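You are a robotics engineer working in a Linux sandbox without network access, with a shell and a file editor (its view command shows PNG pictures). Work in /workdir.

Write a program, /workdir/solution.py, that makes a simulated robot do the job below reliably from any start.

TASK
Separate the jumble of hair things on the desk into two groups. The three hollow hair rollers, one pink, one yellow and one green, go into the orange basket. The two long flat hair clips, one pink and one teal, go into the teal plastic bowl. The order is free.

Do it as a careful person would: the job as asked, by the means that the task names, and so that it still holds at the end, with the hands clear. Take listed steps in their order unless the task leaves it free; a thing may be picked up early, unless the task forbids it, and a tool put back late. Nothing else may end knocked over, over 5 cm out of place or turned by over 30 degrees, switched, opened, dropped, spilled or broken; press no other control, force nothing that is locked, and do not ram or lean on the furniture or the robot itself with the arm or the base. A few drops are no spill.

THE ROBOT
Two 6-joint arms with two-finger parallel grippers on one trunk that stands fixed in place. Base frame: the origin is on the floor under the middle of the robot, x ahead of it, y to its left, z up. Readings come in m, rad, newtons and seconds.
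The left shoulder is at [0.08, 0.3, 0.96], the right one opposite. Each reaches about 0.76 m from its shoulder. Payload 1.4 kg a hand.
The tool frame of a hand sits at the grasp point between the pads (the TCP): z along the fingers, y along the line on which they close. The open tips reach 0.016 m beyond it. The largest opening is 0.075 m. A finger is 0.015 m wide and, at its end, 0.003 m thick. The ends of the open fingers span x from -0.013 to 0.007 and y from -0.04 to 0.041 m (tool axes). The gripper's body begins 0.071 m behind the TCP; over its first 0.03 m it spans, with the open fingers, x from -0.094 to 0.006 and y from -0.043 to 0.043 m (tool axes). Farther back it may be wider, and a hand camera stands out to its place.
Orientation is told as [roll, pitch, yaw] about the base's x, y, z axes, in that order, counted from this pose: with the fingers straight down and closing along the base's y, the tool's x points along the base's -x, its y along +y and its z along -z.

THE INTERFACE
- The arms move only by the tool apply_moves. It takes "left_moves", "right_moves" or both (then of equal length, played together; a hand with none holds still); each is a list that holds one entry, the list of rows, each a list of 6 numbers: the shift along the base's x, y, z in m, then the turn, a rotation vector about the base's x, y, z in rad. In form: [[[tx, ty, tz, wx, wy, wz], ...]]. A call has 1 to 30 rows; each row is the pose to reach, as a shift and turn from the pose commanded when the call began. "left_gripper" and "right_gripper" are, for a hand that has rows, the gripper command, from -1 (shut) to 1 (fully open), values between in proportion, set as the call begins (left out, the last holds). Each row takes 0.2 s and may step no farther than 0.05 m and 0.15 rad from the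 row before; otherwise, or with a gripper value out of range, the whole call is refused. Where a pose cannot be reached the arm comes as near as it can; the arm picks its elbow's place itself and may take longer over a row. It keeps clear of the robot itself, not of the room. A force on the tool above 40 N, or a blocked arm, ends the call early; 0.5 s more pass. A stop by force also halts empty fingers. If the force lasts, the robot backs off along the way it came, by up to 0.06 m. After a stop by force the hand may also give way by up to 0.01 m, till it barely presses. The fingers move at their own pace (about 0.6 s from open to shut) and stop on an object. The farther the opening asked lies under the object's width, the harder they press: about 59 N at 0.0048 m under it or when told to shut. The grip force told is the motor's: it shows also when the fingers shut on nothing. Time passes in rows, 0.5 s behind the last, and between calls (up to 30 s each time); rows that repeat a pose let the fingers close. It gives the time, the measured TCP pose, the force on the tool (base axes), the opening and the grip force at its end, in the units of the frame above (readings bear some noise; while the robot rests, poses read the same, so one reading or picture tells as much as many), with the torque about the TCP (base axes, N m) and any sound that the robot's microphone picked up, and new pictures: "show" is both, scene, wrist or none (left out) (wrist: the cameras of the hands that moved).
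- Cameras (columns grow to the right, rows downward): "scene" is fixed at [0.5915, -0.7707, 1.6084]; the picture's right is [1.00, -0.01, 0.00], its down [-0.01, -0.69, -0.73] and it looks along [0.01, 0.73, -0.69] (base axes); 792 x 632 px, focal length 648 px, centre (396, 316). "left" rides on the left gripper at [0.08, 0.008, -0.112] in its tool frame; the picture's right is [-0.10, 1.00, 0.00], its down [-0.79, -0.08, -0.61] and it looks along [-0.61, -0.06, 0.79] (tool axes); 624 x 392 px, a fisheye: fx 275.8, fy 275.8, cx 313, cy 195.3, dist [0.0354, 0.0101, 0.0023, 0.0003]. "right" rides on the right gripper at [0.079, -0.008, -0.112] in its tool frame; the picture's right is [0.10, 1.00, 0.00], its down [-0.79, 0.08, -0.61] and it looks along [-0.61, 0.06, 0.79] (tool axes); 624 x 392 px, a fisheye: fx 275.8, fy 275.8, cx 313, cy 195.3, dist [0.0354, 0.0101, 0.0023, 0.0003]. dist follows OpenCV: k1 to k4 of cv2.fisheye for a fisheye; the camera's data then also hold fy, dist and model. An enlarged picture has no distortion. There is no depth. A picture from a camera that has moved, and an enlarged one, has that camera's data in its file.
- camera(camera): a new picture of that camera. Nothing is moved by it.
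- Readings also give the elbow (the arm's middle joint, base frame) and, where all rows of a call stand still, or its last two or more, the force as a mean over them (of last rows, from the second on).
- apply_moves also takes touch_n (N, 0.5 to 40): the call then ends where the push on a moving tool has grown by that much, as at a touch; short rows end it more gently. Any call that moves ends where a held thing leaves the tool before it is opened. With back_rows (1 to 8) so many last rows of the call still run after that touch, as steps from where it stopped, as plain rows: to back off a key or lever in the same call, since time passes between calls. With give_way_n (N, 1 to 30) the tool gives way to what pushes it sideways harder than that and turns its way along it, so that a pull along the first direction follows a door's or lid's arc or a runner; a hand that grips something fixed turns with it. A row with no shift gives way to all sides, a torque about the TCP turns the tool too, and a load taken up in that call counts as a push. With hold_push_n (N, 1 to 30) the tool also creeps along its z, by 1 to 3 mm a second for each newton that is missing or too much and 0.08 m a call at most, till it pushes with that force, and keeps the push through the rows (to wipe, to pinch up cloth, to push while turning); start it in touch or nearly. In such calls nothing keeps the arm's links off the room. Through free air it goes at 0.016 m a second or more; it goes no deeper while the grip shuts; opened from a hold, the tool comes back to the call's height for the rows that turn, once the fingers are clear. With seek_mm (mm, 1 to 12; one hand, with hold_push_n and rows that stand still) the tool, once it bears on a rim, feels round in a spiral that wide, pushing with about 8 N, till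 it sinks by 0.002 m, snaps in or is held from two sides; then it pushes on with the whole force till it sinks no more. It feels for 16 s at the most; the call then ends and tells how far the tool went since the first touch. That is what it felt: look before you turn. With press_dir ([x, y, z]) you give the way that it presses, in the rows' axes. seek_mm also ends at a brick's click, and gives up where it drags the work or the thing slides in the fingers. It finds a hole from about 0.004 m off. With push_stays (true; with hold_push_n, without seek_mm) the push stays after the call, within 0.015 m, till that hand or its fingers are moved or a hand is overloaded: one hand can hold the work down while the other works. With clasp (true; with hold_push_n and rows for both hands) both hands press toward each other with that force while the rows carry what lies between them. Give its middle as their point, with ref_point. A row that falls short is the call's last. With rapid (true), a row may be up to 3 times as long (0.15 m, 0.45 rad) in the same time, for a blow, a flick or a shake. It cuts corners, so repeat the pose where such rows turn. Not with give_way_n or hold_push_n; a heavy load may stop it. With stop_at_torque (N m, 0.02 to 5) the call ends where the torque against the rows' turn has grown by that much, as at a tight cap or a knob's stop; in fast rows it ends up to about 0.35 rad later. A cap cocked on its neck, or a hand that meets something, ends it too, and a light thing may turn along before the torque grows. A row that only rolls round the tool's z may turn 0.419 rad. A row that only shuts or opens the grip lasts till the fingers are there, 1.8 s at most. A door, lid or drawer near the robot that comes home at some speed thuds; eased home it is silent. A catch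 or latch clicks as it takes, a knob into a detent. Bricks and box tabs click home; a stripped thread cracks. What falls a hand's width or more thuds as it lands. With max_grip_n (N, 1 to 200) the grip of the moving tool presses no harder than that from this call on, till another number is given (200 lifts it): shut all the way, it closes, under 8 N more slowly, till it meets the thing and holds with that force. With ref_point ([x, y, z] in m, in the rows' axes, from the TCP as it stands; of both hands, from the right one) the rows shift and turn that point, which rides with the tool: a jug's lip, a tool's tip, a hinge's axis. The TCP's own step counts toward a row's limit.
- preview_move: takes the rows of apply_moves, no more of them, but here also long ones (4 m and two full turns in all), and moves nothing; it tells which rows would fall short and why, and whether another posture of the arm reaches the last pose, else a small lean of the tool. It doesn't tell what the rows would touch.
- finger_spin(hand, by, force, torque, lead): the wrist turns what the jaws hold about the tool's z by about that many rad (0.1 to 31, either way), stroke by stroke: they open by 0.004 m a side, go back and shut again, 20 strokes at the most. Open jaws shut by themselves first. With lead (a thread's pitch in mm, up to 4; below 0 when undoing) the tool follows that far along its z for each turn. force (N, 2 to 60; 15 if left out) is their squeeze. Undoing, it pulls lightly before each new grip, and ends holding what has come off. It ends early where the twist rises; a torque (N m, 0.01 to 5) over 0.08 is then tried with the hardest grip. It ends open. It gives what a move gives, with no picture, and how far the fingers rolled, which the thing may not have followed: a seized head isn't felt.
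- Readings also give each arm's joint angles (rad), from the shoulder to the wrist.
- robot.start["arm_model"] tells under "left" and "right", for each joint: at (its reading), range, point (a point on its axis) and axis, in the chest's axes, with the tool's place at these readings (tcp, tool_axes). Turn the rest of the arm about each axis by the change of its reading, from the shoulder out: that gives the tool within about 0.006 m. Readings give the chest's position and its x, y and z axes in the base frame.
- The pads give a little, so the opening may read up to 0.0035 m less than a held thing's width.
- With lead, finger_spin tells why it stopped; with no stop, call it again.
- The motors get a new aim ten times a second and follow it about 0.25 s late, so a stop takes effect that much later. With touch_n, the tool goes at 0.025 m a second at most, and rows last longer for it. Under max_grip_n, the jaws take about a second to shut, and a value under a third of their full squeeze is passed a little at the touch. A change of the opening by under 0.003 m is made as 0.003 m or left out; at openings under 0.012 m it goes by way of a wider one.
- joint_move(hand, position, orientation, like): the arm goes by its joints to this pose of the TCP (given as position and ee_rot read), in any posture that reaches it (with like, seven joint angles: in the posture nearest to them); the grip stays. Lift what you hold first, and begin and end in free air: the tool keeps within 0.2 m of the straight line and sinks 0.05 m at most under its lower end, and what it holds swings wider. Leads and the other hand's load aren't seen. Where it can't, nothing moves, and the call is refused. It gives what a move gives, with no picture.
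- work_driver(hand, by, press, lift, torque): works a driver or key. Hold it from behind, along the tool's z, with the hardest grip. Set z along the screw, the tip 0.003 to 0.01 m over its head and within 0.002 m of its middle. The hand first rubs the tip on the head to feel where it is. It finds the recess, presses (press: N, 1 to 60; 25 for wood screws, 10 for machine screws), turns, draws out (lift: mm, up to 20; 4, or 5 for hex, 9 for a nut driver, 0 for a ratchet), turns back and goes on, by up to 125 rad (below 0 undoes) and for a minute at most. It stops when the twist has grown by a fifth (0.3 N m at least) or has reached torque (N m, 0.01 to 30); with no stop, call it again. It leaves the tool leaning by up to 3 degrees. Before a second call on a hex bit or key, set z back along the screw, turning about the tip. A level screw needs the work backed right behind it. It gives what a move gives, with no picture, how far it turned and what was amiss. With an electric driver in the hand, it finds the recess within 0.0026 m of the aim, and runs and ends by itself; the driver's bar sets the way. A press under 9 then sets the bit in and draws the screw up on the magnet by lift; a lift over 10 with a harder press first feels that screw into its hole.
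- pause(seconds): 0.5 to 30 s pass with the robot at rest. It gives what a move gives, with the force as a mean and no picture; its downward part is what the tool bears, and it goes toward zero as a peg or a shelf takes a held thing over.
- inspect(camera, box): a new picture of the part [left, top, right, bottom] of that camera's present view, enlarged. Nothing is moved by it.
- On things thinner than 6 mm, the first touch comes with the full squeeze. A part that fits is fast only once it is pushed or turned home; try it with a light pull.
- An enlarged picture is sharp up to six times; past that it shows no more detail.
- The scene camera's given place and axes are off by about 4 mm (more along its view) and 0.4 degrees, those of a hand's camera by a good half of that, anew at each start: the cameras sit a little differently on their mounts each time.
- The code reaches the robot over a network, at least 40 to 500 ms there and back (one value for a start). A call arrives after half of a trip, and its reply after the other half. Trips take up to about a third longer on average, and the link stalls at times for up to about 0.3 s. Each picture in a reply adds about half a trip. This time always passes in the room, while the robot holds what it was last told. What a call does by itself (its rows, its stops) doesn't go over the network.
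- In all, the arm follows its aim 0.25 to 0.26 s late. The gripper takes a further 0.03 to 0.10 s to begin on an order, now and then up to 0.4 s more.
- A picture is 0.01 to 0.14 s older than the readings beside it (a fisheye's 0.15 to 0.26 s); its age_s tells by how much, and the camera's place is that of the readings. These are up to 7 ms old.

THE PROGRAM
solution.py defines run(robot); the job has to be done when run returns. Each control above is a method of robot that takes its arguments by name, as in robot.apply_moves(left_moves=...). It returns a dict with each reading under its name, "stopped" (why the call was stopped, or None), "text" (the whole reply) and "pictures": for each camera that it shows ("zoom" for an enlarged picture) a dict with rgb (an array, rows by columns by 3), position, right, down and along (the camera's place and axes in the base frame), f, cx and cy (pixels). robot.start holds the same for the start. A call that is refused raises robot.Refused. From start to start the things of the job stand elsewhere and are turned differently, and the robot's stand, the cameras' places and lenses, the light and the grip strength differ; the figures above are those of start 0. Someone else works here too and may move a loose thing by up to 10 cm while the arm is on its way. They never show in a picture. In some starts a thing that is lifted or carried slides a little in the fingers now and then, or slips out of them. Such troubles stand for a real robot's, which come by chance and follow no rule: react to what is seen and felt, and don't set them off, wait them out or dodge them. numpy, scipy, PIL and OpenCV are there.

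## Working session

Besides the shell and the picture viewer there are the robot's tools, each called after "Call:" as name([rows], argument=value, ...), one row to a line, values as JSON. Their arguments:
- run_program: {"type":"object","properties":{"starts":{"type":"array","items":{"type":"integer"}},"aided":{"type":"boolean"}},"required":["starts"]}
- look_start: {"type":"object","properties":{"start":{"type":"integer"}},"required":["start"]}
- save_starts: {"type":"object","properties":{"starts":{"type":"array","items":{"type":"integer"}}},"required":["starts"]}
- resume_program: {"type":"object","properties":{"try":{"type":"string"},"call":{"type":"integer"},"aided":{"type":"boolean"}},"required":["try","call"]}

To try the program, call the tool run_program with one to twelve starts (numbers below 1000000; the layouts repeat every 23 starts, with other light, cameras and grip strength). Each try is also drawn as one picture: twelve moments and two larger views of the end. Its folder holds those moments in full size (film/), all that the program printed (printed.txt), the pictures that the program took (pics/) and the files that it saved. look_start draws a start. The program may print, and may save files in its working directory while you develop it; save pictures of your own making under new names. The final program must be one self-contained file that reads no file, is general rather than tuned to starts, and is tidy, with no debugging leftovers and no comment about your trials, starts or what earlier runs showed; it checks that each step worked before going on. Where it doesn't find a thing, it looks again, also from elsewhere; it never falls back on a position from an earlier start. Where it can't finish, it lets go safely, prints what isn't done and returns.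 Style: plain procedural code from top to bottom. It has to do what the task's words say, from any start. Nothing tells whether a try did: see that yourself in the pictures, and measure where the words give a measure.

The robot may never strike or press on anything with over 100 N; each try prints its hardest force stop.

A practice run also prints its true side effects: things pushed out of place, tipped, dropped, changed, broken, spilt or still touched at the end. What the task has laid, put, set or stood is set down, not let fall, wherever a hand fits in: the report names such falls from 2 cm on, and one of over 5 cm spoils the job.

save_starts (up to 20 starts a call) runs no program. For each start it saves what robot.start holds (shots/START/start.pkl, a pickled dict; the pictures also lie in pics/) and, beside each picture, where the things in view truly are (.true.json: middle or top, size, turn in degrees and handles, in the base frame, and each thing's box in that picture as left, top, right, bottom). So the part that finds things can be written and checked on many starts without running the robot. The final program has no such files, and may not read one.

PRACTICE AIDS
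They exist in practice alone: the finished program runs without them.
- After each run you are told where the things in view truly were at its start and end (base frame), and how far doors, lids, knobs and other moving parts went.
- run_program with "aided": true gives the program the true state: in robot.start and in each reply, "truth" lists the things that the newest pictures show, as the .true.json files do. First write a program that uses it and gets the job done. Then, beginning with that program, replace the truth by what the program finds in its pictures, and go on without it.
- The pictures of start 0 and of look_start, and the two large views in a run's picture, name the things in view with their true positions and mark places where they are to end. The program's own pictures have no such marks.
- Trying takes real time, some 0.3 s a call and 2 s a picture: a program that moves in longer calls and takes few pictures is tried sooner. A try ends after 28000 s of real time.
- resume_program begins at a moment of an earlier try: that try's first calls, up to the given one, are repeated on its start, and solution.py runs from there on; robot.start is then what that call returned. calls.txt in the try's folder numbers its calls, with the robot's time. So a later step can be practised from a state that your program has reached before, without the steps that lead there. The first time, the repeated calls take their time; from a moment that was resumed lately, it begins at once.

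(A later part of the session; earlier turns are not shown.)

```bash
cd /workdir && ls -la . src dev runs && cat src/a_model.py
```

```text
.:
total 36
drwxr-xr-x  8 agent agent 4096 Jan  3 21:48 .
drwxr-xr-x 22 root  root  4096 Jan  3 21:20 ..
drwxr-xr-x  3 agent agent 4096 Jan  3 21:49 dev
drwxr-xr-x  2 agent agent 4096 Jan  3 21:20 pics
drwxr-xr-x  7 agent agent 4096 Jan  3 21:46 runs
drwxr-xr-x 42 agent agent 4096 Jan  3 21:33 shots
-rw-r--r--  1 agent agent 1530 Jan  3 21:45 solution.py
drwxr-xr-x  2 agent agent 4096 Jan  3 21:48 src
drwxr-xr-x  3 agent agent 4096 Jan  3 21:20 start0

dev:
total 3788
drwxr-xr-x 3 agent agent    4096 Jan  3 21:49 .
drwxr-xr-x 8 agent agent    4096 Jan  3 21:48 ..
drwxr-xr-x 2 agent agent    4096 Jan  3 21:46 __pycache__
-rw-r--r-- 1 agent agent     425 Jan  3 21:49 ed.py
-rw-r--r-- 1 agent agent    2188 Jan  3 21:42 fitcam.py
-rw-r--r-- 1 agent agent    2356 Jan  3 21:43 fitj.py
-rw-r--r-- 1 agent agent    2547 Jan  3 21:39 kin.py
-rw-r--r-- 1 agent agent 1905582 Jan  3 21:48 m1.png
-rw-r--r-- 1 agent agent 1902036 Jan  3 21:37 m2.png
-rw-r--r-- 1 agent agent     794 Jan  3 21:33 mont.py
-rw-r--r-- 1 agent agent    2411 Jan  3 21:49 o1.txt
-rw-r--r-- 1 agent agent    2449 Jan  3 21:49 o2.txt
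-rw-r--r-- 1 agent agent    1867 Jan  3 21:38 ov.py
-rw-r--r-- 1 agent agent    2578 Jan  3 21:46 shape.py
-rw-r--r-- 1 agent agent     612 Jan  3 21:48 t_mask.py
-rw-r--r-- 1 agent agent    1707 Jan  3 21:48 t_scene.py
-rw-r--r-- 1 agent agent     409 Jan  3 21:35 tr.py
-rw-r--r-- 1 agent agent    3440 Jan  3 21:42 vis.py

runs:
total 28
drwxr-xr-x 7 agent agent 4096 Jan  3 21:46 .
drwxr-xr-x 8 agent agent 4096 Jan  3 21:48 ..
drwxr-xr-x 4 agent agent 4096 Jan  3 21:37 003_start0
drwxr-xr-x 4 agent agent 4096 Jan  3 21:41 004_start0
drwxr-xr-x 4 agent agent 4096 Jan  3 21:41 004_start1
drwxr-xr-x 4 agent agent 4096 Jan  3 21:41 004_start2
drwxr-xr-x 4 agent agent 4096 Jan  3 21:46 005_start0

src:
total 44
drwxr-xr-x 2 agent agent  4096 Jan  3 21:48 .
drwxr-xr-x 8 agent agent  4096 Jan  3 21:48 ..
-rw-r--r-- 1 agent agent 14365 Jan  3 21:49 a_model.py
-rw-r--r-- 1 agent agent 19173 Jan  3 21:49 b_see.py
"""Sort the hair rollers into the orange basket and the hair clips into the teal bowl.

The things are found by colour and outline. One Kalman filter holds their poses together with the
errors of the cameras and of the arms' readings, so each look also calibrates the hand that looks.
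Grasps, releases and paths are searched against a model of the hand and of what is on the desk.
Lengths are in m and angles in rad; a pose is a pair (position, rotation matrix).
"""
import cv2
import numpy as np
from scipy.spatial.transform import Rotation

DESK = 0.843
DESK_AREA = np.array([[0.36, -0.68], [0.83, 0.68]])
HANDS = ("left", "right")
UP = np.array([0.0, 0.0, 1.0])
FINGERS_DOWN = np.diag([-1.0, 1.0, -1.0])
FULL_GAP = 0.075
GRIP_N = 20

# Sections of a finger in the tool frame: z, least x, greatest x, thickness.
FINGER = [(0.0145, -0.006, 0.006, 0.003), (0.003, -0.013, 0.007, 0.004), (-0.013, -0.026, 0.008, 0.007),
          (-0.028, -0.043, 0.008, 0.015), (-0.045, -0.075, 0.009, 0.024), (-0.058, -0.09, 0.009, 0.026)]
# Balls (x, y, z, radius) in the tool frame: the gripper's plate, its motor, the camera's rod, the camera.
HAND_BODY = np.array(
    [(x, y, -0.073, 0.015) for x in (-0.081, -0.056, -0.031, -0.006) for y in (-0.035, -0.012, 0.012, 0.035)]
    + [(-0.044, 0, z, 0.031) for z in (-0.1, -0.125, -0.15, -0.175)] + [(-0.085, 0, -0.097, 0.015)]
    + [(x, 0, -0.119, 0.008) for x in np.arange(-0.008, 0.07, 0.015)]
    + [(0.088, y, -0.121, 0.018) for y in (-0.009, 0.009)])


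# ---------------------------------------------------------------- the things

def lathe(profile, count=36):
    """Corners of a body of revolution with the given (radius, height) profile."""
    turn = np.arange(count) * 2 * np.pi / count
    return np.concatenate([np.c_[r * np.cos(turn), r * np.sin(turn), np.full(count, z)] for r, z in profile])


def prism(profile, width):
    """Corners of a prism with the given (x, z) profile."""
    return np.array([(x, y, z) for x, z in profile for y in (-width / 2, width / 2)])


def describe_things():
    """Each thing's colour and shape: convex parts for the cameras, balls and walls for the planner.

    Rollers and clips have their origin in the middle and their length along x; the rest stand on their origin.
    """
    things = {
        "basket": dict(kind="container", colour="orange",
                       parts=[lathe([(0.134, 0.1045), (0.132, 0.107), (0.125, 0.1)], 48),
                              lathe([(0.126, 0.1), (0.107, 0.024), (0.096, 0.008), (0.08, 0.0)])],
                       wall=np.array([(0, 0.003), (0.078, 0.003), (0.094, 0.011), (0.104, 0.026),
                                      (0.123, 0.106), (0.135, 0.106)])),
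        "bowl": dict(kind="container", colour="teal",
                     parts=[lathe([(0.0645, 0.059), (0.048, 0.0)]),
                            prism([(0.06, 0.051), (0.06, 0.056), (0.0995, 0.056), (0.0995, 0.051)], 0.026)],
                     wall=np.array([(0, 0.003), (0.046, 0.003), (0.062, 0.059), (0.0645, 0.059)])),
        "pin box": dict(kind="box", colour="blue",
                        parts=[prism([(-0.065, 0), (-0.065, 0.17), (0.065, 0.17), (0.065, 0)], 0.03)]),
    }
    for thing in things.values():
        thing.update(goal=None, rests=np.eye(3)[None])
    for colour, width in (("pink", 0.036), ("green", 0.04), ("yellow", 0.03)):
        rings = lathe([(width / 2 - 0.004, z) for z in (-0.0275, 0, 0.0275)], 8)[:, ::-1]
        things[colour + " roller"] = dict(
            kind="roller", colour=colour, goal="basket", width=width, balls=np.c_[rings, np.full(24, 0.004)],
            parts=[lathe([(width / 2, -0.031), (width / 2, 0.031)], 16)[:, ::-1]],
            rests=Rotation.from_euler("y", [[-np.pi / 2], [0]]).as_matrix())
    for colour in ("pink", "teal"):
        balls = [(x, y, z, 0.003) for y in (-0.0035, 0.0035) for x, z in
                 [(x, -0.004) for x in np.linspace(-0.047, 0.047, 7)] + [(0, 0.001), (0.024, 0.004), (0.047, 0.011)]]
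        things[colour + " clip"] = dict(
            kind="clip", colour=colour, goal="bowl", width=0.013, balls=np.array(balls),
            parts=[prism([(-0.05, -0.007), (-0.05, -0.003), (-0.022, 0.0025), (0.02, 0.006), (0.02, -0.007)], 0.013),
                   prism([(0, -0.007), (0, -0.004), (0.05, -0.004), (0.05, -0.007)], 0.013),
                   prism([(0.015, -0.003), (0.015, 0.0047), (0.05, 0.014), (0.05, 0.011)], 0.013)],
            rests=Rotation.from_euler("x", [[0], [np.pi / 2], [-np.pi / 2]]).as_matrix())
    for thing in things.values():
        # "where" is None (not found), "desk", "goal", or the hand that holds it.
        thing.update(corners=np.concatenate(thing["parts"]), where=None, pose=None, handled=False, tries=0)
    return things


# ---------------------------------------------------------------- the arms

def turned(rotvec):
    return Rotation.from_rotvec(rotvec).as_matrix()


def turn_between(first, second):
    return Rotation.from_matrix(second @ np.swapaxes(first, -1, -2)).as_rotvec()


def placed(points, position, rotation):
    """Points of a body at one pose or at each of a batch of poses."""
    return position[..., None, :] + points @ np.swapaxes(rotation, -1, -2)


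def read_pose(reading, hand):
    return (np.array(reading[hand + "_position"]),
            Rotation.from_euler("xyz", reading[hand + "_ee_rot"]).as_matrix() @ FINGERS_DOWN)


def picture_pose(picture):
    axes = np.column_stack([picture["right"], picture["down"], picture["along"]])
    return np.array(picture["position"]), Rotation.from_matrix(axes).as_matrix()


def describe_arm(start, hand):
    """Link lengths, joint limits and the camera's mount, from what the robot tells of itself."""
    model, chest = start["arm_model"][hand], np.array(start["chest position"])
    point, roll_axis = np.array(model["point"]) + chest, np.array(model["axis"][6])
    wrist = point[6] + roll_axis * ((point[5] - point[6]) @ roll_axis)
    upper, fore = point[3] - point[1], point[4] - point[3]
    straight = model["at"][3] - np.arccos(upper @ fore / np.linalg.norm(upper) / np.linalg.norm(fore))
    limits = np.delete(model["range"], 2, axis=0) + [0.07, -0.07]
    limits[0], limits[2, 0], limits[4] = (-1.3, 1.3), straight + 0.28, (-1.2, 1.2)
    position, rotation = read_pose(start, hand)
    eye, axes = picture_pose(start["pictures"][hand])
    return dict(base=np.r_[point[0, :2], point[1, 2]], shoulder=np.linalg.norm((point[1] - point[0])[:2]),
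                upper=np.linalg.norm(upper), fore=np.linalg.norm(fore), link=np.linalg.norm(wrist - point[4]),
                wrist=np.array(model["tool_axes"]) @ (wrist - chest - model["tcp"]), straight=straight,
                limits=limits, mount=((eye - position) @ rotation, rotation.T @ axes), aim=(position, rotation))


def arm_points(arm, joints):
    """Shoulder, elbow, forearm's end and wrist for joints (swing, shoulder, elbow, pitch, yaw, roll)."""
    swing, lift, elbow, pitch = np.moveaxis(joints[..., :4], -1, 0)
    slope = np.stack([np.full_like(lift, np.pi / 2), lift, lift + elbow - arm["straight"], lift + elbow + pitch], -1)
    length = np.array([arm["shoulder"], arm["upper"], arm["fore"], arm["link"]])
    out, up = np.cumsum(length * np.sin(slope), -1), np.cumsum(length * np.cos(slope), -1)
    return arm["base"] + np.stack([out * np.cos(swing)[..., None], out * np.sin(swing)[..., None], up], -1)


def forward(arm, joints):
    flat = joints.reshape(-1, 6)
    rotation = (Rotation.from_euler("ZY", np.c_[flat[:, 0], flat[:, 1:4].sum(1)]).as_matrix()
                @ Rotation.from_euler("XZ", -flat[:, 4:]).as_matrix()).reshape(joints.shape[:-1] + (3, 3))
    return arm_points(arm, joints)[..., 3, :] - rotation @ arm["wrist"], rotation


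def inverse(arm, position, rotation):
    """Joints for a tool pose; the elbow comes out straight where the pose is too far away."""
    wrist = position + rotation @ arm["wrist"] - arm["base"]
    swing = np.arctan2(wrist[..., 1], wrist[..., 0])
    out = np.stack([np.cos(swing), np.sin(swing), np.zeros_like(swing)], -1)
    along = rotation[..., 2]
    slope = np.arctan2((along * out).sum(-1), along[..., 2]) % (2 * np.pi)
    yaw = np.arcsin(np.clip((along * np.cross(UP, out)).sum(-1), -1, 1))
    across = out * np.cos(slope)[..., None] - UP * np.sin(slope)[..., None]
    roll = np.arctan2((rotation[..., 1] * across).sum(-1), (rotation[..., 0] * across).sum(-1))
    reach = (wrist * out).sum(-1) - arm["shoulder"] - arm["link"] * np.sin(slope)
    rise = wrist[..., 2] - arm["link"] * np.cos(slope)
    upper, fore = arm["upper"], arm["fore"]
    bend = np.arccos(np.clip((reach ** 2 + rise ** 2 - upper ** 2 - fore ** 2) / (2 * upper * fore), -1, 1))
    lift = np.arctan2(reach, rise) - np.arctan2(fore * np.sin(bend), upper + fore * np.cos(bend))
    elbow = bend + arm["straight"]
    return np.stack([swing, lift, elbow, slope - lift - elbow, yaw, roll], -1)


def hand_balls(gap):
    """Balls that fill the hand, in the tool frame, with the fingers that far apart."""
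    fingers = [(x, side * (gap + thick) / 2, z, thick / 2) for side in (-1, 1) for z, back, front, thick in FINGER
               for x in np.linspace(back + thick / 2, front - thick / 2, 3 if z > 0 else 4)]
    return np.vstack([fingers, HAND_BODY])


def link_balls(arm, joints):
    """Centres and radii of balls that fill the arm from the shoulder to the wrist."""
    shoulder, elbow, end, wrist = np.moveaxis(arm_points(arm, joints), -2, 0)
    side = np.stack([-np.sin(joints[..., 0]), np.cos(joints[..., 0]), np.zeros(joints.shape[:-1])], -1)
    motor = np.cross((wrist - end) / arm["link"], side)
    centres = ([wrist + 0.05 * motor, wrist + 0.075 * motor, (wrist + end) / 2 + 0.04 * motor]
               + [a + t * (b - a) for a, b in ((end, elbow), (elbow, shoulder)) for t in np.arange(6) / 6])
    return np.stack(centres, -2), np.full(len(centres), 0.042)


# ---------------------------------------------------------------- what is believed

def new_world(robot):
    """The things, the arms and the filter, whose state is the errors of all that is given or believed."""
    things = describe_things()
    # Scene camera: shift, turn. Arm: joint offsets, base shift, camera shift, camera turn. Thing: shift, turn.
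    spreads = {"scene": [0.006] * 3 + [0.008] * 3}
    drifts = {"scene": [0.0002] * 6}
    for hand in HANDS:
        spreads[hand] = [0.015, 0.025, 0.025, 0.04, 0.03, 0.05] + [0.01] * 3 + [0.002] * 3 + [0.004] * 3
        drifts[hand] = [0.001] * 3 + [0.003] * 3 + [0.001] * 3 + [0] * 6
    for name in things:
        spreads[name], drifts[name] = [0.01] * 6, [0.0007, 0.0007, 0, 0, 0, 0.01]
    ends = np.cumsum([len(spread) for spread in spreads.values()])
    world = dict(robot=robot, things=things, arms={hand: describe_arm(robot.start, hand) for hand in HANDS},
                 scene=picture_pose(robot.start["pictures"]["scene"]), random=np.random.default_rng(0),
                 slots={name: np.arange(end - len(spreads[name]), end) for name, end in zip(spreads, ends)},
                 state=np.zeros(ends[-1]), cov=np.diag(np.concatenate(list(spreads.values())) ** 2),
                 drift=np.concatenate(list(drifts.values())))
    note_reading(world, robot.start)
    return world


def note_reading(world, reading):
    for hand, arm in world["arms"].items():
        arm.update(joints=inverse(arm, *read_pose(reading, hand)), gap=reading[hand + "_finger_gap"])


def errors(world, name):
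    return world["state"][world["slots"][name]]


def true_joints(world, hand):
    return world["arms"][hand]["joints"] + errors(world, hand)[:6]


def true_arm(world, hand):
    """The arm as calibrated. Its joints are the read ones plus their offsets."""
    arm, error = world["arms"][hand], errors(world, hand)
    limits = arm["limits"] + error[:6, None]
    limits[2, 0] = max(limits[2, 0], arm["straight"] + 0.2)
    return dict(arm, base=arm["base"] + error[6:9], limits=limits)


def hand_pose(world, hand):
    return forward(true_arm(world, hand), true_joints(world, hand))


def camera_pose(world, camera):
    error = errors(world, camera)
    if camera == "scene":
        return world["scene"][0] + error[:3], turned(error[3:]) @ world["scene"][1]
    (position, rotation), (eye, axes) = hand_pose(world, camera), world["arms"][camera]["mount"]
    return position + rotation @ (eye + error[9:12]), rotation @ turned(error[12:]) @ axes


def own_pose(world, name):
    """A thing's pose in the base frame or, while it is held, in the tool frame."""
    (position, rotation), error = world["things"][name]["pose"], errors(world, name)
    return position + error[:3], turned(error[3:]) @ rotation


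def thing_pose(world, name):
    position, rotation = own_pose(world, name)
    if world["things"][name]["where"] not in HANDS:
        return position, rotation
    tcp, tool = hand_pose(world, world["things"][name]["where"])
    return tcp + tool @ position, tool @ rotation


def set_thing(world, name, where, pose):
    """Start a thing's estimate afresh, loose in the ways in which it can move there."""
    if where == "desk":
        spread = [0.008, 0.008, 0.0005, 0.01, 0.01, 0.15]
    elif where in HANDS:
        spread = [0.004, 0.0007, 0.004, 0.03, 0.12, 0.03]
    else:
        spread = [0.005, 0.005, 0.003, 0.1, 0.1, 0.1]
    slots = world["slots"][name]
    world["things"][name].update(where=where, pose=pose)
    world["state"][slots] = world["cov"][slots, :] = world["cov"][:, slots] = 0
    world["cov"][slots, slots] = np.square(spread)


def known(world):
    return [name for name, thing in world["things"].items() if thing["where"]]


def held_by(world, hand):
    return next((name for name, thing in world["things"].items() if thing["where"] == hand), None)


def minimise(world, cost, pool, step, bounds=(-np.inf, np.inf), rounds=12, parents=24):
    """Evolve a pool of parameter vectors with shrinking random steps; gives the best one and its cost."""
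    value = cost(pool)
    for size in np.geomspace(1, 0.08, rounds):
        best = np.argsort(value)[:parents]
        young = np.repeat(pool[best], 8, axis=0)
        young = np.clip(young + world["random"].normal(size=young.shape) * step * size, *bounds)
        pool, value = np.vstack([pool[best], young]), np.r_[value[best], cost(young)]
    return pool[value.argmin()], value.min()
```

```bash
cd /workdir && cat src/b_see.py && cat dev/t_scene.py dev/ed.py dev/tr.py dev/mont.py && cat solution.py
```

```text
# ---------------------------------------------------------------- seeing

def lens_scale(picture, angle):
    return 1 + sum(k * angle ** (2 * n + 2) for n, k in enumerate(picture["dist"]))


def project(picture, pose, points):
    """Pixels of points, for a camera at that pose."""
    seen = (points - pose[0]) @ pose[1]
    if picture.get("model") == "fisheye":
        radius = np.hypot(seen[..., 0], seen[..., 1]) + 1e-12
        angle = np.arctan2(radius, seen[..., 2])
        scale = angle * lens_scale(picture, angle) / radius
    else:
        scale = 1 / np.maximum(seen[..., 2], 0.02)
    return seen[..., :2] * (picture["f"] * scale)[..., None] + [picture["cx"], picture["cy"]]


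def rays(picture, pixels):
    """Unit directions through pixels, in the camera's axes."""
    flat = (pixels - [picture["cx"], picture["cy"]]) / picture["f"]
    radius = np.linalg.norm(flat, axis=-1, keepdims=True) + 1e-12
    angle = np.arctan(radius)
    if picture.get("model") == "fisheye":
        for _ in range(8):
            angle = radius / lens_scale(picture, angle)
    return np.concatenate([flat / radius * np.sin(angle), np.cos(angle)], -1)


def grown(mask, pixels):
    return cv2.dilate(mask.astype(np.uint8), np.ones((2 * pixels + 1,) * 2, np.uint8)) > 0


def colour_masks(rgb):
    """A mask for each colour, ending where the colour has fallen to half its strength nearby."""
    smooth = cv2.GaussianBlur(np.asarray(rgb, np.float32) / 255, (0, 0), 0.7)
    hue, saturation, value = cv2.split(cv2.cvtColor(smooth, cv2.COLOR_RGB2HSV))
    chroma = saturation * value
    warm = (hue > 20) & (hue < 63) & (saturation > 0.3) & (chroma > 0.22)
    plain = warm & (saturation > 0.7) & (value < 0.95)
    orange_hue = np.clip(np.median(hue[plain]), 26, 35) if plain.sum() > 300 else 31
    masks = {
        "orange": warm,
        # Highlights turn orange toward yellow, but they also make it paler.
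        "yellow": warm & (hue > orange_hue + 7 + 30 * np.maximum(0.78 - saturation, 0)),
        "green": (hue > 88) & (hue < 155) & (saturation > 0.18) & (chroma > 0.05),
        "teal": (hue > 160) & (hue < 196) & (saturation > 0.25) & (chroma > 0.12),
        "blue": (hue > 200) & (hue < 228) & (saturation > 0.35) & (chroma > 0.14),
        "pink": (hue > 303) & (hue < 352) & (saturation > 0.18) & (chroma > 0.15),
    }
    for colour, mask in masks.items():
        strongest = cv2.dilate(np.where(mask, chroma, 0), np.ones((5, 5), np.uint8))
        masks[colour] = mask & (chroma > 0.5 * strongest)
    return masks


def robot_mask(world, camera, picture):
    """Where the robot itself, or the edge of the lens, hides the desk."""
    pose = camera_pose(world, camera)
    mask = np.ones(picture["rgb"].shape[:2], np.uint8)
    mask[1:-1, 1:-1] = 0
    for hand in HANDS:
        gap = world["arms"][hand]["gap"]
        if hand == camera:
            blocks = [[(x, side * (gap / 2 + y), z) for z, back, front, thick in FINGER[n:n + 2]
                       for x in (back, front) for y in (0, thick)] for side in (-1, 1) for n in range(5)]
            blocks += [[(x, y + dy, z) for x in (-0.09, 0.009) for dy in (0, 0.022) for z in (-0.058, -0.14)]
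                       for y in np.arange(-3, 3) * 0.022]
            for block in blocks:
                pixels = project(picture, pose, placed(np.array(block), *hand_pose(world, hand)))
                cv2.fillConvexPoly(mask, cv2.convexHull(pixels.astype(np.int32)), 1)
            rows, columns = np.indices(mask.shape)
            mask[np.hypot(columns - picture["cx"], rows - picture["cy"]) > 1.12 * picture["f"]] = 1
            continue
        centres, radii = link_balls(true_arm(world, hand), true_joints(world, hand))
        balls = hand_balls(gap)
        centres, radii = np.vstack([centres, placed(balls[:, :3], *hand_pose(world, hand))]), np.r_[radii, balls[:, 3]]
        sizes = picture["f"] * (radii + 0.008) / np.linalg.norm(centres - pose[0], axis=1)
        for (column, row), size in zip(project(picture, pose, centres), sizes):
            cv2.circle(mask, (int(column), int(row)), int(size) + 1, 1, -1)
    return grown(mask, 2 if camera == "scene" else 5)


def new_view(world, camera, picture):
    """A picture with its colour masks and their edges (pixels, rays, and the rays' outward directions)."""
    view = dict(camera=camera, picture=picture, masks={}, edges={}, blind=robot_mask(world, camera, picture))
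    for colour, mask in colour_masks(picture["rgb"]).items():
        closed = cv2.morphologyEx(mask.astype(np.uint8), cv2.MORPH_CLOSE, np.ones((5, 5), np.uint8))
        contours = [c for c in cv2.findContours(closed, cv2.RETR_EXTERNAL, cv2.CHAIN_APPROX_NONE)[0]
                    if cv2.contourArea(c) > 12]
        filled = cv2.drawContours(np.zeros_like(closed), contours, -1, 1, -1)
        view["masks"][colour] = filled > 0
        pixels = np.concatenate([c[::2, 0] for c in contours] + [np.zeros((0, 2), int)])
        pixels = pixels[~view["blind"][pixels[:, 1], pixels[:, 0]]]
        slope = np.stack(np.gradient(cv2.GaussianBlur(filled.astype(np.float32), (0, 0), 1.2))[::-1], -1)
        outward = -slope[pixels[:, 1], pixels[:, 0]]
        outward /= np.linalg.norm(outward, axis=1, keepdims=True) + 1e-9
        edge = rays(picture, pixels + 0.5 + 0.4 * outward)
        beyond = rays(picture, pixels + 0.5 + 1.4 * outward) - edge
        view["edges"][colour] = pixels, edge, beyond / (np.linalg.norm(beyond, axis=1, keepdims=True) + 1e-12)
    return view


def silhouette(world, view, name, parts=None):
    mask = np.zeros(view["blind"].shape, np.uint8)
    camera, pose = camera_pose(world, view["camera"]), thing_pose(world, name)
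    for part in parts or world["things"][name]["parts"]:
        points = placed(part, *pose)
        points = points[(points - camera[0]) @ camera[1][:, 2] > -0.3 * np.linalg.norm(points - camera[0], axis=1)]
        if len(points) > 2:
            cv2.fillConvexPoly(mask, cv2.convexHull(project(view["picture"], camera, points).astype(np.int32)), 1)
    return mask > 0


def outline_misses(parts, eye, edge, outward, slack):
    """How far edge rays pass outside a thing's outline (rad), with the outline's normal and distance there."""
    found = []
    for part in parts:
        distance = np.linalg.norm(part - eye, axis=1)
        toward = (part - eye) / distance[:, None]
        middle = toward.mean(0) / np.linalg.norm(toward.mean(0))
        flat = toward @ np.linalg.svd(middle[None])[2][1:].T / np.maximum(toward @ middle, 0.02)[:, None]
        ring = cv2.convexHull(flat.astype(np.float32), returnPoints=False)[:, 0]
        normals = np.cross(toward[ring], toward[np.roll(ring, 1)])
        normals *= -np.sign(normals @ middle)[:, None] / (np.linalg.norm(normals, axis=1, keepdims=True) + 1e-12)
        side = ((edge + slack * outward) @ normals.T).argmax(1)
        first, second = ring[side], ring[side - 1]
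        to_first, to_second = (np.linalg.norm(edge - toward[end], axis=1) for end in (first, second))
        depth = (distance[first] * to_second + distance[second] * to_first) / (to_first + to_second + 1e-12)
        found.append(np.c_[(edge * normals[side]).sum(1), normals[side], depth, (edge @ normals.T).max(1)])
    found = np.array(found)
    found = found[found[..., 5].argmin(0), np.arange(len(edge))]
    return found[:, 0], found[:, 1:4], found[:, 4]


def sensitivity(world, pose_of, name, owners):
    """A pose, and its motion (shift at the base's origin, turn) for each entry of the filter's state."""
    position, rotation = pose_of(world, name)
    motion = np.zeros((6, len(world["state"])))
    for slot in np.concatenate([world["slots"][owner] for owner in owners if owner in world["slots"]]):
        world["state"][slot] += 1e-5
        moved, rotated = pose_of(world, name)
        world["state"][slot] -= 1e-5
        turn = (rotated @ rotation.T)[[2, 0, 1], [1, 2, 0]]
        motion[:, slot] = np.r_[moved - position - np.cross(turn, position), turn] / 1e-5
    return position, rotation, motion


def usable_edges(world, view):
    """For each thing, the edges of its colour that no nearer thing can have cut."""
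    eye, things = camera_pose(world, view["camera"])[0], world["things"]
    distance = {name: np.linalg.norm(thing_pose(world, name)[0] - eye) for name in known(world)}
    cover = {name: grown(silhouette(world, view, name), 3) for name in distance}
    edges = {}
    for name in distance:
        pixels, edge, outward = view["edges"][things[name]["colour"]]
        keep = np.ones(len(pixels), bool)
        for other in distance:
            if distance[other] < distance[name] and (things[name]["where"] == "desk" or other != things[name]["goal"]):
                keep &= ~cover[other][pixels[:, 1], pixels[:, 0]]
        if keep.any():
            edges[name] = edge[keep], outward[keep]
    return edges


def fit_outlines(world, views):
    """The filter's update: lay the things' outlines on the colour edges, with a gate that narrows."""
    prior, cov = world["state"].copy(), world["cov"]
    prior_weight = np.linalg.inv(cov)
    for step, slack in enumerate(np.geomspace(2.5, 0.02, 12)):
        if step % 4 == 0:
            edges = [usable_edges(world, view) for view in views]
            motions = {name: sensitivity(world, thing_pose, name, (name, world["things"][name]["where"]))[2]
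                       for name in known(world)}
        weight, pull = prior_weight.copy(), prior_weight @ (prior - world["state"])
        for view, usable in zip(views, edges):
            eye, axes, camera_motion = sensitivity(world, camera_pose, view["camera"], (view["camera"],))
            for name, (edge, outward) in usable.items():
                thing, pose = world["things"][name], thing_pose(world, name)
                edge, outward = edge @ axes.T, outward @ axes.T
                parts = [placed(part, *pose) for part in thing["parts"]]
                miss, normal, depth = outline_misses(parts, eye, edge, outward, 0.01 * slack)
                point = eye + edge * depth[:, None]
                slope = np.c_[normal, np.cross(point, normal)] / depth[:, None] @ (camera_motion - motions[name])
                noise = np.hypot(0.6 / view["picture"]["f"], 0.0005 / depth) * (3 if thing["where"] == "goal" else 1)
                gate = np.maximum(2.5 * noise, slack * np.sqrt((slope @ cov * slope).sum(1)))
                trust = np.maximum(1 - (miss / gate / 2) ** 2, 0) ** 2 * ((normal * outward).sum(1) > 0.7)
                if thing["kind"] == "container":  # their feet lie in deep shade
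                    trust *= point[:, 2] > DESK + 0.025
                trust *= 1 / max(3, trust.sum() / 16) / (gate / 2.5) ** 2
                weight += slope.T @ (slope * trust[:, None])
                pull -= slope.T @ (miss * trust)
        world["state"] += np.linalg.solve(weight, pull)
    world["cov"] = np.linalg.inv(weight)


def evidence(world, views, name, where):
    """For each view a map of what speaks for (1) or against (-1) the thing, in such a place, covering a pixel."""
    things, charts = world["things"], []
    thing = things[name]
    for view in views:
        coloured, hidden = view["masks"][thing["colour"]].copy(), view["blind"].copy()
        for other in known(world):
            if other == name:
                continue
            cover = grown(silhouette(world, view, other), 2)
            colours = {thing["colour"], things[other]["colour"]}
            blank = cover & (len(colours) == 1 or colours == {"yellow", "orange"} and where == "desk")
            if thing["goal"] and things[other]["kind"] == "container" and where not in HANDS:
                mouth = silhouette(world, view, other, [lathe(things[other]["wall"][-2:-1])])
                if where == "goal" and other == thing["goal"]:
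                    cover = mouth = ~mouth
                blank |= mouth
            coloured &= ~blank
            hidden |= cover | blank
        charts.append(np.where(coloured, 1, np.where(hidden, 0, -1)).astype(np.float32))
    return charts


def support(world, views, charts, name, positions, rotations):
    """For a batch of poses: how well the colour fills the thing's silhouette and ends there, and how much is in sight.

    Both are summed over the views; a view adds 1 at best.
    """
    thing = world["things"][name]
    joins = np.cumsum([len(part) for part in thing["parts"]])[:-1]
    score, in_sight = np.zeros(len(positions)), np.zeros(len(positions))
    for view, chart in zip(views, charts):
        camera = camera_pose(world, view["camera"])
        for n, pixels in enumerate(project(view["picture"], camera, placed(thing["corners"], positions, rotations))):
            low, high = pixels.min(0), pixels.max(0)
            if np.any(high < 0) or np.any(low > chart.shape[::-1]) or (positions[n] - camera[0]) @ camera[1][:, 2] < 0:
                continue
            cell = (high - low).max() / 56
            origin = (low + high) / 2 - 40 * cell
            inside = np.zeros((80, 80), np.uint8)
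            for part in np.split(((pixels - origin) / cell * 16).astype(np.int32), joins):
                cv2.fillConvexPoly(inside, cv2.convexHull(part), 1, shift=4)
            area = np.count_nonzero(inside)
            around = grown(inside, int(0.22 * np.sqrt(area))) & (inside == 0)
            patch = cv2.warpAffine(chart, np.c_[np.eye(2) * cell, origin - 0.5], (80, 80),
                                   flags=cv2.INTER_LINEAR | cv2.WARP_INVERSE_MAP)
            score[n] += (patch[inside > 0].sum() - np.maximum(patch[around], 0).sum()) / area
            in_sight[n] += np.count_nonzero(patch[inside > 0]) / area
    return score, in_sight


def search(world, views, name, where):
    """The best resting pose for a thing on the desk or in its container, and its support."""
    thing, charts, spots = world["things"][name], evidence(world, views, name, where), []
    size = np.ptp(thing["corners"], axis=0)
    for view, chart in zip(views, charts):
        eye, axes = camera_pose(world, view["camera"])
        _, _, stats, middles = cv2.connectedComponentsWithStats((chart > 0).astype(np.uint8))
        for area, ray in zip(stats[1:, cv2.CC_STAT_AREA], rays(view["picture"], middles[1:]) @ axes.T):
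            depth = (DESK + size[2] / 2 - eye[2]) / min(ray[2], -1e-3)
            spot, share = (eye + depth * ray)[:2], area * (depth / view["picture"]["f"]) ** 2 / (size[0] * size[1])
            if share > 0.15 and np.all(spot > DESK_AREA[0] - 0.03) and np.all(spot < DESK_AREA[1] + 0.03):
                spots.append(spot)

    def poses(guess, rest):
        x, y, yaw, lift, slant = guess.T
        rotation = Rotation.from_euler("ZY", np.c_[yaw, slant]).as_matrix() @ thing["rests"][rest]
        return np.c_[x, y, DESK + lift - (rotation[:, 2] @ thing["corners"].T).min(1)], rotation

    def cost(guess, rest):
        # Of two that look alike, the farther one is the image in the mirror.
        return (np.maximum(guess[:, 0] - 0.75, 0) + 0.06 * (rest > 0)
                - support(world, views, charts, name, *poses(guess, rest))[0])

    lift, slant = (0.035, 0.6) if where == "goal" and thing["kind"] == "clip" else (0, 0)
    bounds = np.r_[DESK_AREA[0], -7, 0, -slant], np.r_[DESK_AREA[1], 7, lift, slant]
    step = np.array([0.004 + 0.05 * size[0]] * 2 + [0.25, lift / 3, slant / 3])
    best = None, 0.0
    for spot in spots:
        for rest in range(len(thing["rests"])):
            pool = world["random"].uniform(*bounds, (80, 5))
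            pool[:, :2] = np.clip(spot + world["random"].normal(size=(80, 2)) * 1.5 * step[:2], *DESK_AREA)
            # The outline says little about which end is which, so the other way round is tried as well.
            for _ in range(2):
                guess, value = minimise(world, lambda g: cost(g, rest), pool, step, bounds, rounds=7, parents=5)
                if -value > best[1]:
                    best = tuple(part[0] for part in poses(guess[None], rest)), -value
                if -value < max(best[1] - 0.4, 0.15):
                    break
                turns = [np.pi] if thing["goal"] else np.linspace(0, 2 * np.pi, 48)
                pool = np.array([[*guess[:2], (guess[2] + turn) % (2 * np.pi), *guess[3:]] for turn in turns])
    return best


def apart(thing, pose, other):
    """How far two poses of a thing lie apart, taking those that look alike as the same."""
    distances = np.linalg.norm(placed(thing["corners"], *pose)[:, None] - placed(thing["corners"], *other), axis=2)
    return max(distances.min(0).max(), distances.min(1).max())


def recheck(world, views, name):
    """Test where a thing is believed to be against the best other pose for it. True if the belief changed."""
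    thing, score, in_sight, pose = world["things"][name], 0.0, 0.0, None
    if thing["where"] in HANDS:
        return False
    if thing["where"]:
        pose, charts = thing_pose(world, name), evidence(world, views, name, thing["where"])
        (score,), (in_sight,) = support(world, views, charts, name, pose[0][None], pose[1][None])
        thing["best score"] = max(thing["best score"], score)
    doubted = pose is None or score < 0.5 * in_sight - 0.1
    for where in ("desk", "goal") if thing["handled"] else ("desk",):
        other, found = search(world, views, name, where)
        if found < max(score + 0.04, 0.55 if where == "desk" else 0.3):
            continue
        distance = np.inf if pose is None else apart(thing, pose, other)
        if distance > 0.012 and (doubted or distance < 0.05 or found > thing["best score"] + 0.1):
            set_thing(world, name, where, other)
            thing["best score"] = found
            return True
    if thing["where"] == "desk" and thing["goal"] and score < -0.3:
        thing["where"] = None
        return True
    return False


def absorb(world, pictures):
    """Bring the beliefs up to date with new pictures; gives the things that were not where they were believed."""
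    things, drift = world["things"], world["drift"].copy()
    for name in known(world):
        if things[name]["where"] in HANDS:
            drift[world["slots"][name]] = [0.004, 0, 0.004, 0, 0.1, 0]
    world["cov"] += np.diag(drift ** 2)
    state, cov = world["state"].copy(), world["cov"].copy()
    views = [new_view(world, camera, picture) for camera, picture in pictures.items()]
    fit_outlines(world, views)
    changed = []
    for name, thing in things.items():
        before = thing_pose(world, name)[0] if thing["where"] else None
        if not recheck(world, views, name):
            continue
        changed.append(name)
        for rider in things:
            if things[rider]["goal"] == name and things[rider]["where"] == "goal":
                position, rotation = thing_pose(world, rider)
                set_thing(world, rider, "goal", (position + thing_pose(world, name)[0] - before, rotation))
                changed.append(rider)
    if changed:
        world.update(state=state, cov=cov)
        for name in changed:
            set_thing(world, name, things[name]["where"], things[name]["pose"])
        fit_outlines(world, views)
    return changed


import os; os.environ['OMP_NUM_THREADS']='1'; os.environ['OPENBLAS_NUM_THREADS']='1'
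import sys,time; sys.path.insert(0,'/workdir/dev')
from tr import *
exec(open('/workdir/src/a_model.py').read()+open('/workdir/src/b_see.py').read())
def truth_of(T):
    out={}; clips=[t for t in T if t['name']=='sectioning clip']
    for t in T:
        n=t['name']
        if 'size' not in t: continue
        c=np.array(t['centre']); a=np.radians(t['yaw'])
        if n=='hair roller': n={0.036:'pink',0.04:'green',0.03:'yellow'}[min(t['size'])]+' roller'
        elif n=='roller basket': n='basket'; c[2]=DESK
        elif n=='tint bowl': n='bowl'; c=c-0.0175*np.array([np.cos(a),np.sin(a),0]); c[2]=DESK
        elif n=='hair pins box': n='pin box'; c[2]=DESK
        elif n=='sectioning clip' and len(clips)==2: n='pink clip' if t is clips[0] else 'teal clip'; c[2]+=0.003
        else: continue
        out[n]=(c,a)
    return out
def report(w,tr):
    o=[]
    for n,t in w['things'].items():
        if not t['where']: o.append(n+':NONE'); continue
        if n not in tr: o.append(n+':?'); continue
        p,R=thing_pose(w,n); d=(p-tr[n][0])*1000; s='%s%s:%.0f,%.0f,%.0f'%(n[0:2],n.split()[-1][0],*d)
        if t['kind']=='roller': s+='' if R[2,0]>0.9 else ' LYING'
        elif n!='basket': s+='/%.0f'%(((np.degrees(np.arctan2(R[1,0],R[0,0])-tr[n][1])+90)%(180 if n=='pin box' else 360))-90)+('' if R[2,2]>0.9 else ' SIDE')
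        o.append(s)
    return ' '.join(o)
if __name__=='__main__':
  for s in map(int,sys.argv[1:]):
    class Rb: start=start(s)
    w=new_world(Rb); t=time.time(); absorb(w,{'scene':Rb.start['pictures']['scene']})
    print(s,'%.1fs'%(time.time()-t),report(w,truth_of(things(s))))
import re
def sub(f,a,b,cnt=1):
    f='/workdir/src/'+f; s=open(f).read(); assert s.count(a)>=1,(f,a[:60]); assert cnt!=1 or s.count(a)==1,('many',a[:60]); open(f,'w').write(s.replace(a,b))
def fn(f,name,new):
    f='/workdir/src/'+f; s=open(f).read(); m=re.search(r'^def %s\(.*?(?=^def |^# ----|\Z)'%name,s,re.S|re.M); assert m,name
    open(f,'w').write(s[:m.start()]+(new.strip('\n')+'\n\n\n' if new else '')+s[m.end():])
import json,numpy as np,pickle
def things(s):
    seen=set(); out=[]
    for c in ['scene','left','right']:
        for t in json.load(open(f'/workdir/shots/{s}/pics/000_{c}.true.json'))['things']:
            k=(t['name'],tuple(t['centre']))
            if k in seen: continue
            seen.add(k); out.append(t)
    return out
def start(s): return pickle.load(open(f'/workdir/shots/{s}/start.pkl','rb'))
import sys,cv2,numpy as np
def mont(files,out,cols=3,scale=1.0,crop=None):
    ims=[]
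    for f in files:
        im=cv2.imread(f) if isinstance(f,str) else f.copy()
        if crop: im=im[crop[1]:crop[3],crop[0]:crop[2]]
        im=cv2.resize(im,None,fx=scale,fy=scale,interpolation=cv2.INTER_AREA if scale<1 else cv2.INTER_CUBIC)
        if isinstance(f,str): cv2.putText(im,f[-32:],(3,14),0,0.45,(0,255,255),1)
        ims.append(im)
    h=max(i.shape[0] for i in ims);w=max(i.shape[1] for i in ims)
    rows=(len(ims)+cols-1)//cols
    M=np.zeros((rows*h,cols*w,3),np.uint8)
    for k,i in enumerate(ims): M[k//cols*h:k//cols*h+i.shape[0],k%cols*w:k%cols*w+i.shape[1]]=i
    cv2.imwrite(out,M)
if __name__=='__main__':
    mont(sys.argv[4:],sys.argv[1],int(sys.argv[2]),float(sys.argv[3]))
import sys,pickle; sys.path.insert(0,'/workdir/dev')
from kin import *; from vis import project
def run(robot):
    r=robot.start; log=[]; Z=[]
    A={h:arm_geometry(r,h) for h in('left','right')}
    def go(h,p,R,pic=True):
        nonlocal r
        p0,R0=pose(r,h); q0,_=ik(A[h],p0,R0); q1,m=ik(A[h],np.array(p),R)
        n=int(min(28,max(4,np.abs(q1-q0).max()/0.07,np.linalg.norm(p-p0)/0.02)))
        P,RR=fk(A[h],q0+np.linspace(0,1,n+1)[1:,None]*(q1-q0))
        rows=np.c_[P-p0,Rot.from_matrix(RR@R0.T).as_rotvec()].tolist(); rows.append(rows[-1])
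        r=robot.apply_moves(**{h+'_moves':[rows]},**({'show':'wrist'} if pic else {}))
        log.append((h,r,np.array(p),R))
    def zoom(h,P,rad):
        c=r['pictures'][h]; u=project(c,P); k=276*rad/np.linalg.norm(P-c['position'])
        z=robot.inspect(camera=h,box=[int(max(0,u[0]-k)),int(max(0,u[1]-k*.6)),int(min(624,u[0]+k)),int(min(392,u[1]+k*.6))]); Z.append((len(log)-1,z['pictures']['zoom']))
    T=r['truth']; g=lambda n:np.array([t for t in T if t['name']==n][0]['centre'])
    C=g('sectioning clip')
    go('right',C+[-0.09,0,0.06],tool(0,45,0))
    zoom('right',C,0.075); zoom('right',g('tint bowl'),0.1)
    go('right',np.array([0.4,-0.3,1.0]),tool(0,20,0))
    B=g('roller basket')
    go('left',np.array([0.35,0.2,0.95]),tool(-20,40,0))
    go('left',B+[-0.2,0.08,0.06],tool(-28,55,0)); zoom('left',B,0.18)
    go('left',np.array([0.42,0.3,1.05]),tool(0,20,0))
    pickle.dump((robot.start,log),open('log.pkl','wb')); pickle.dump(Z,open('z.pkl','wb'))
```

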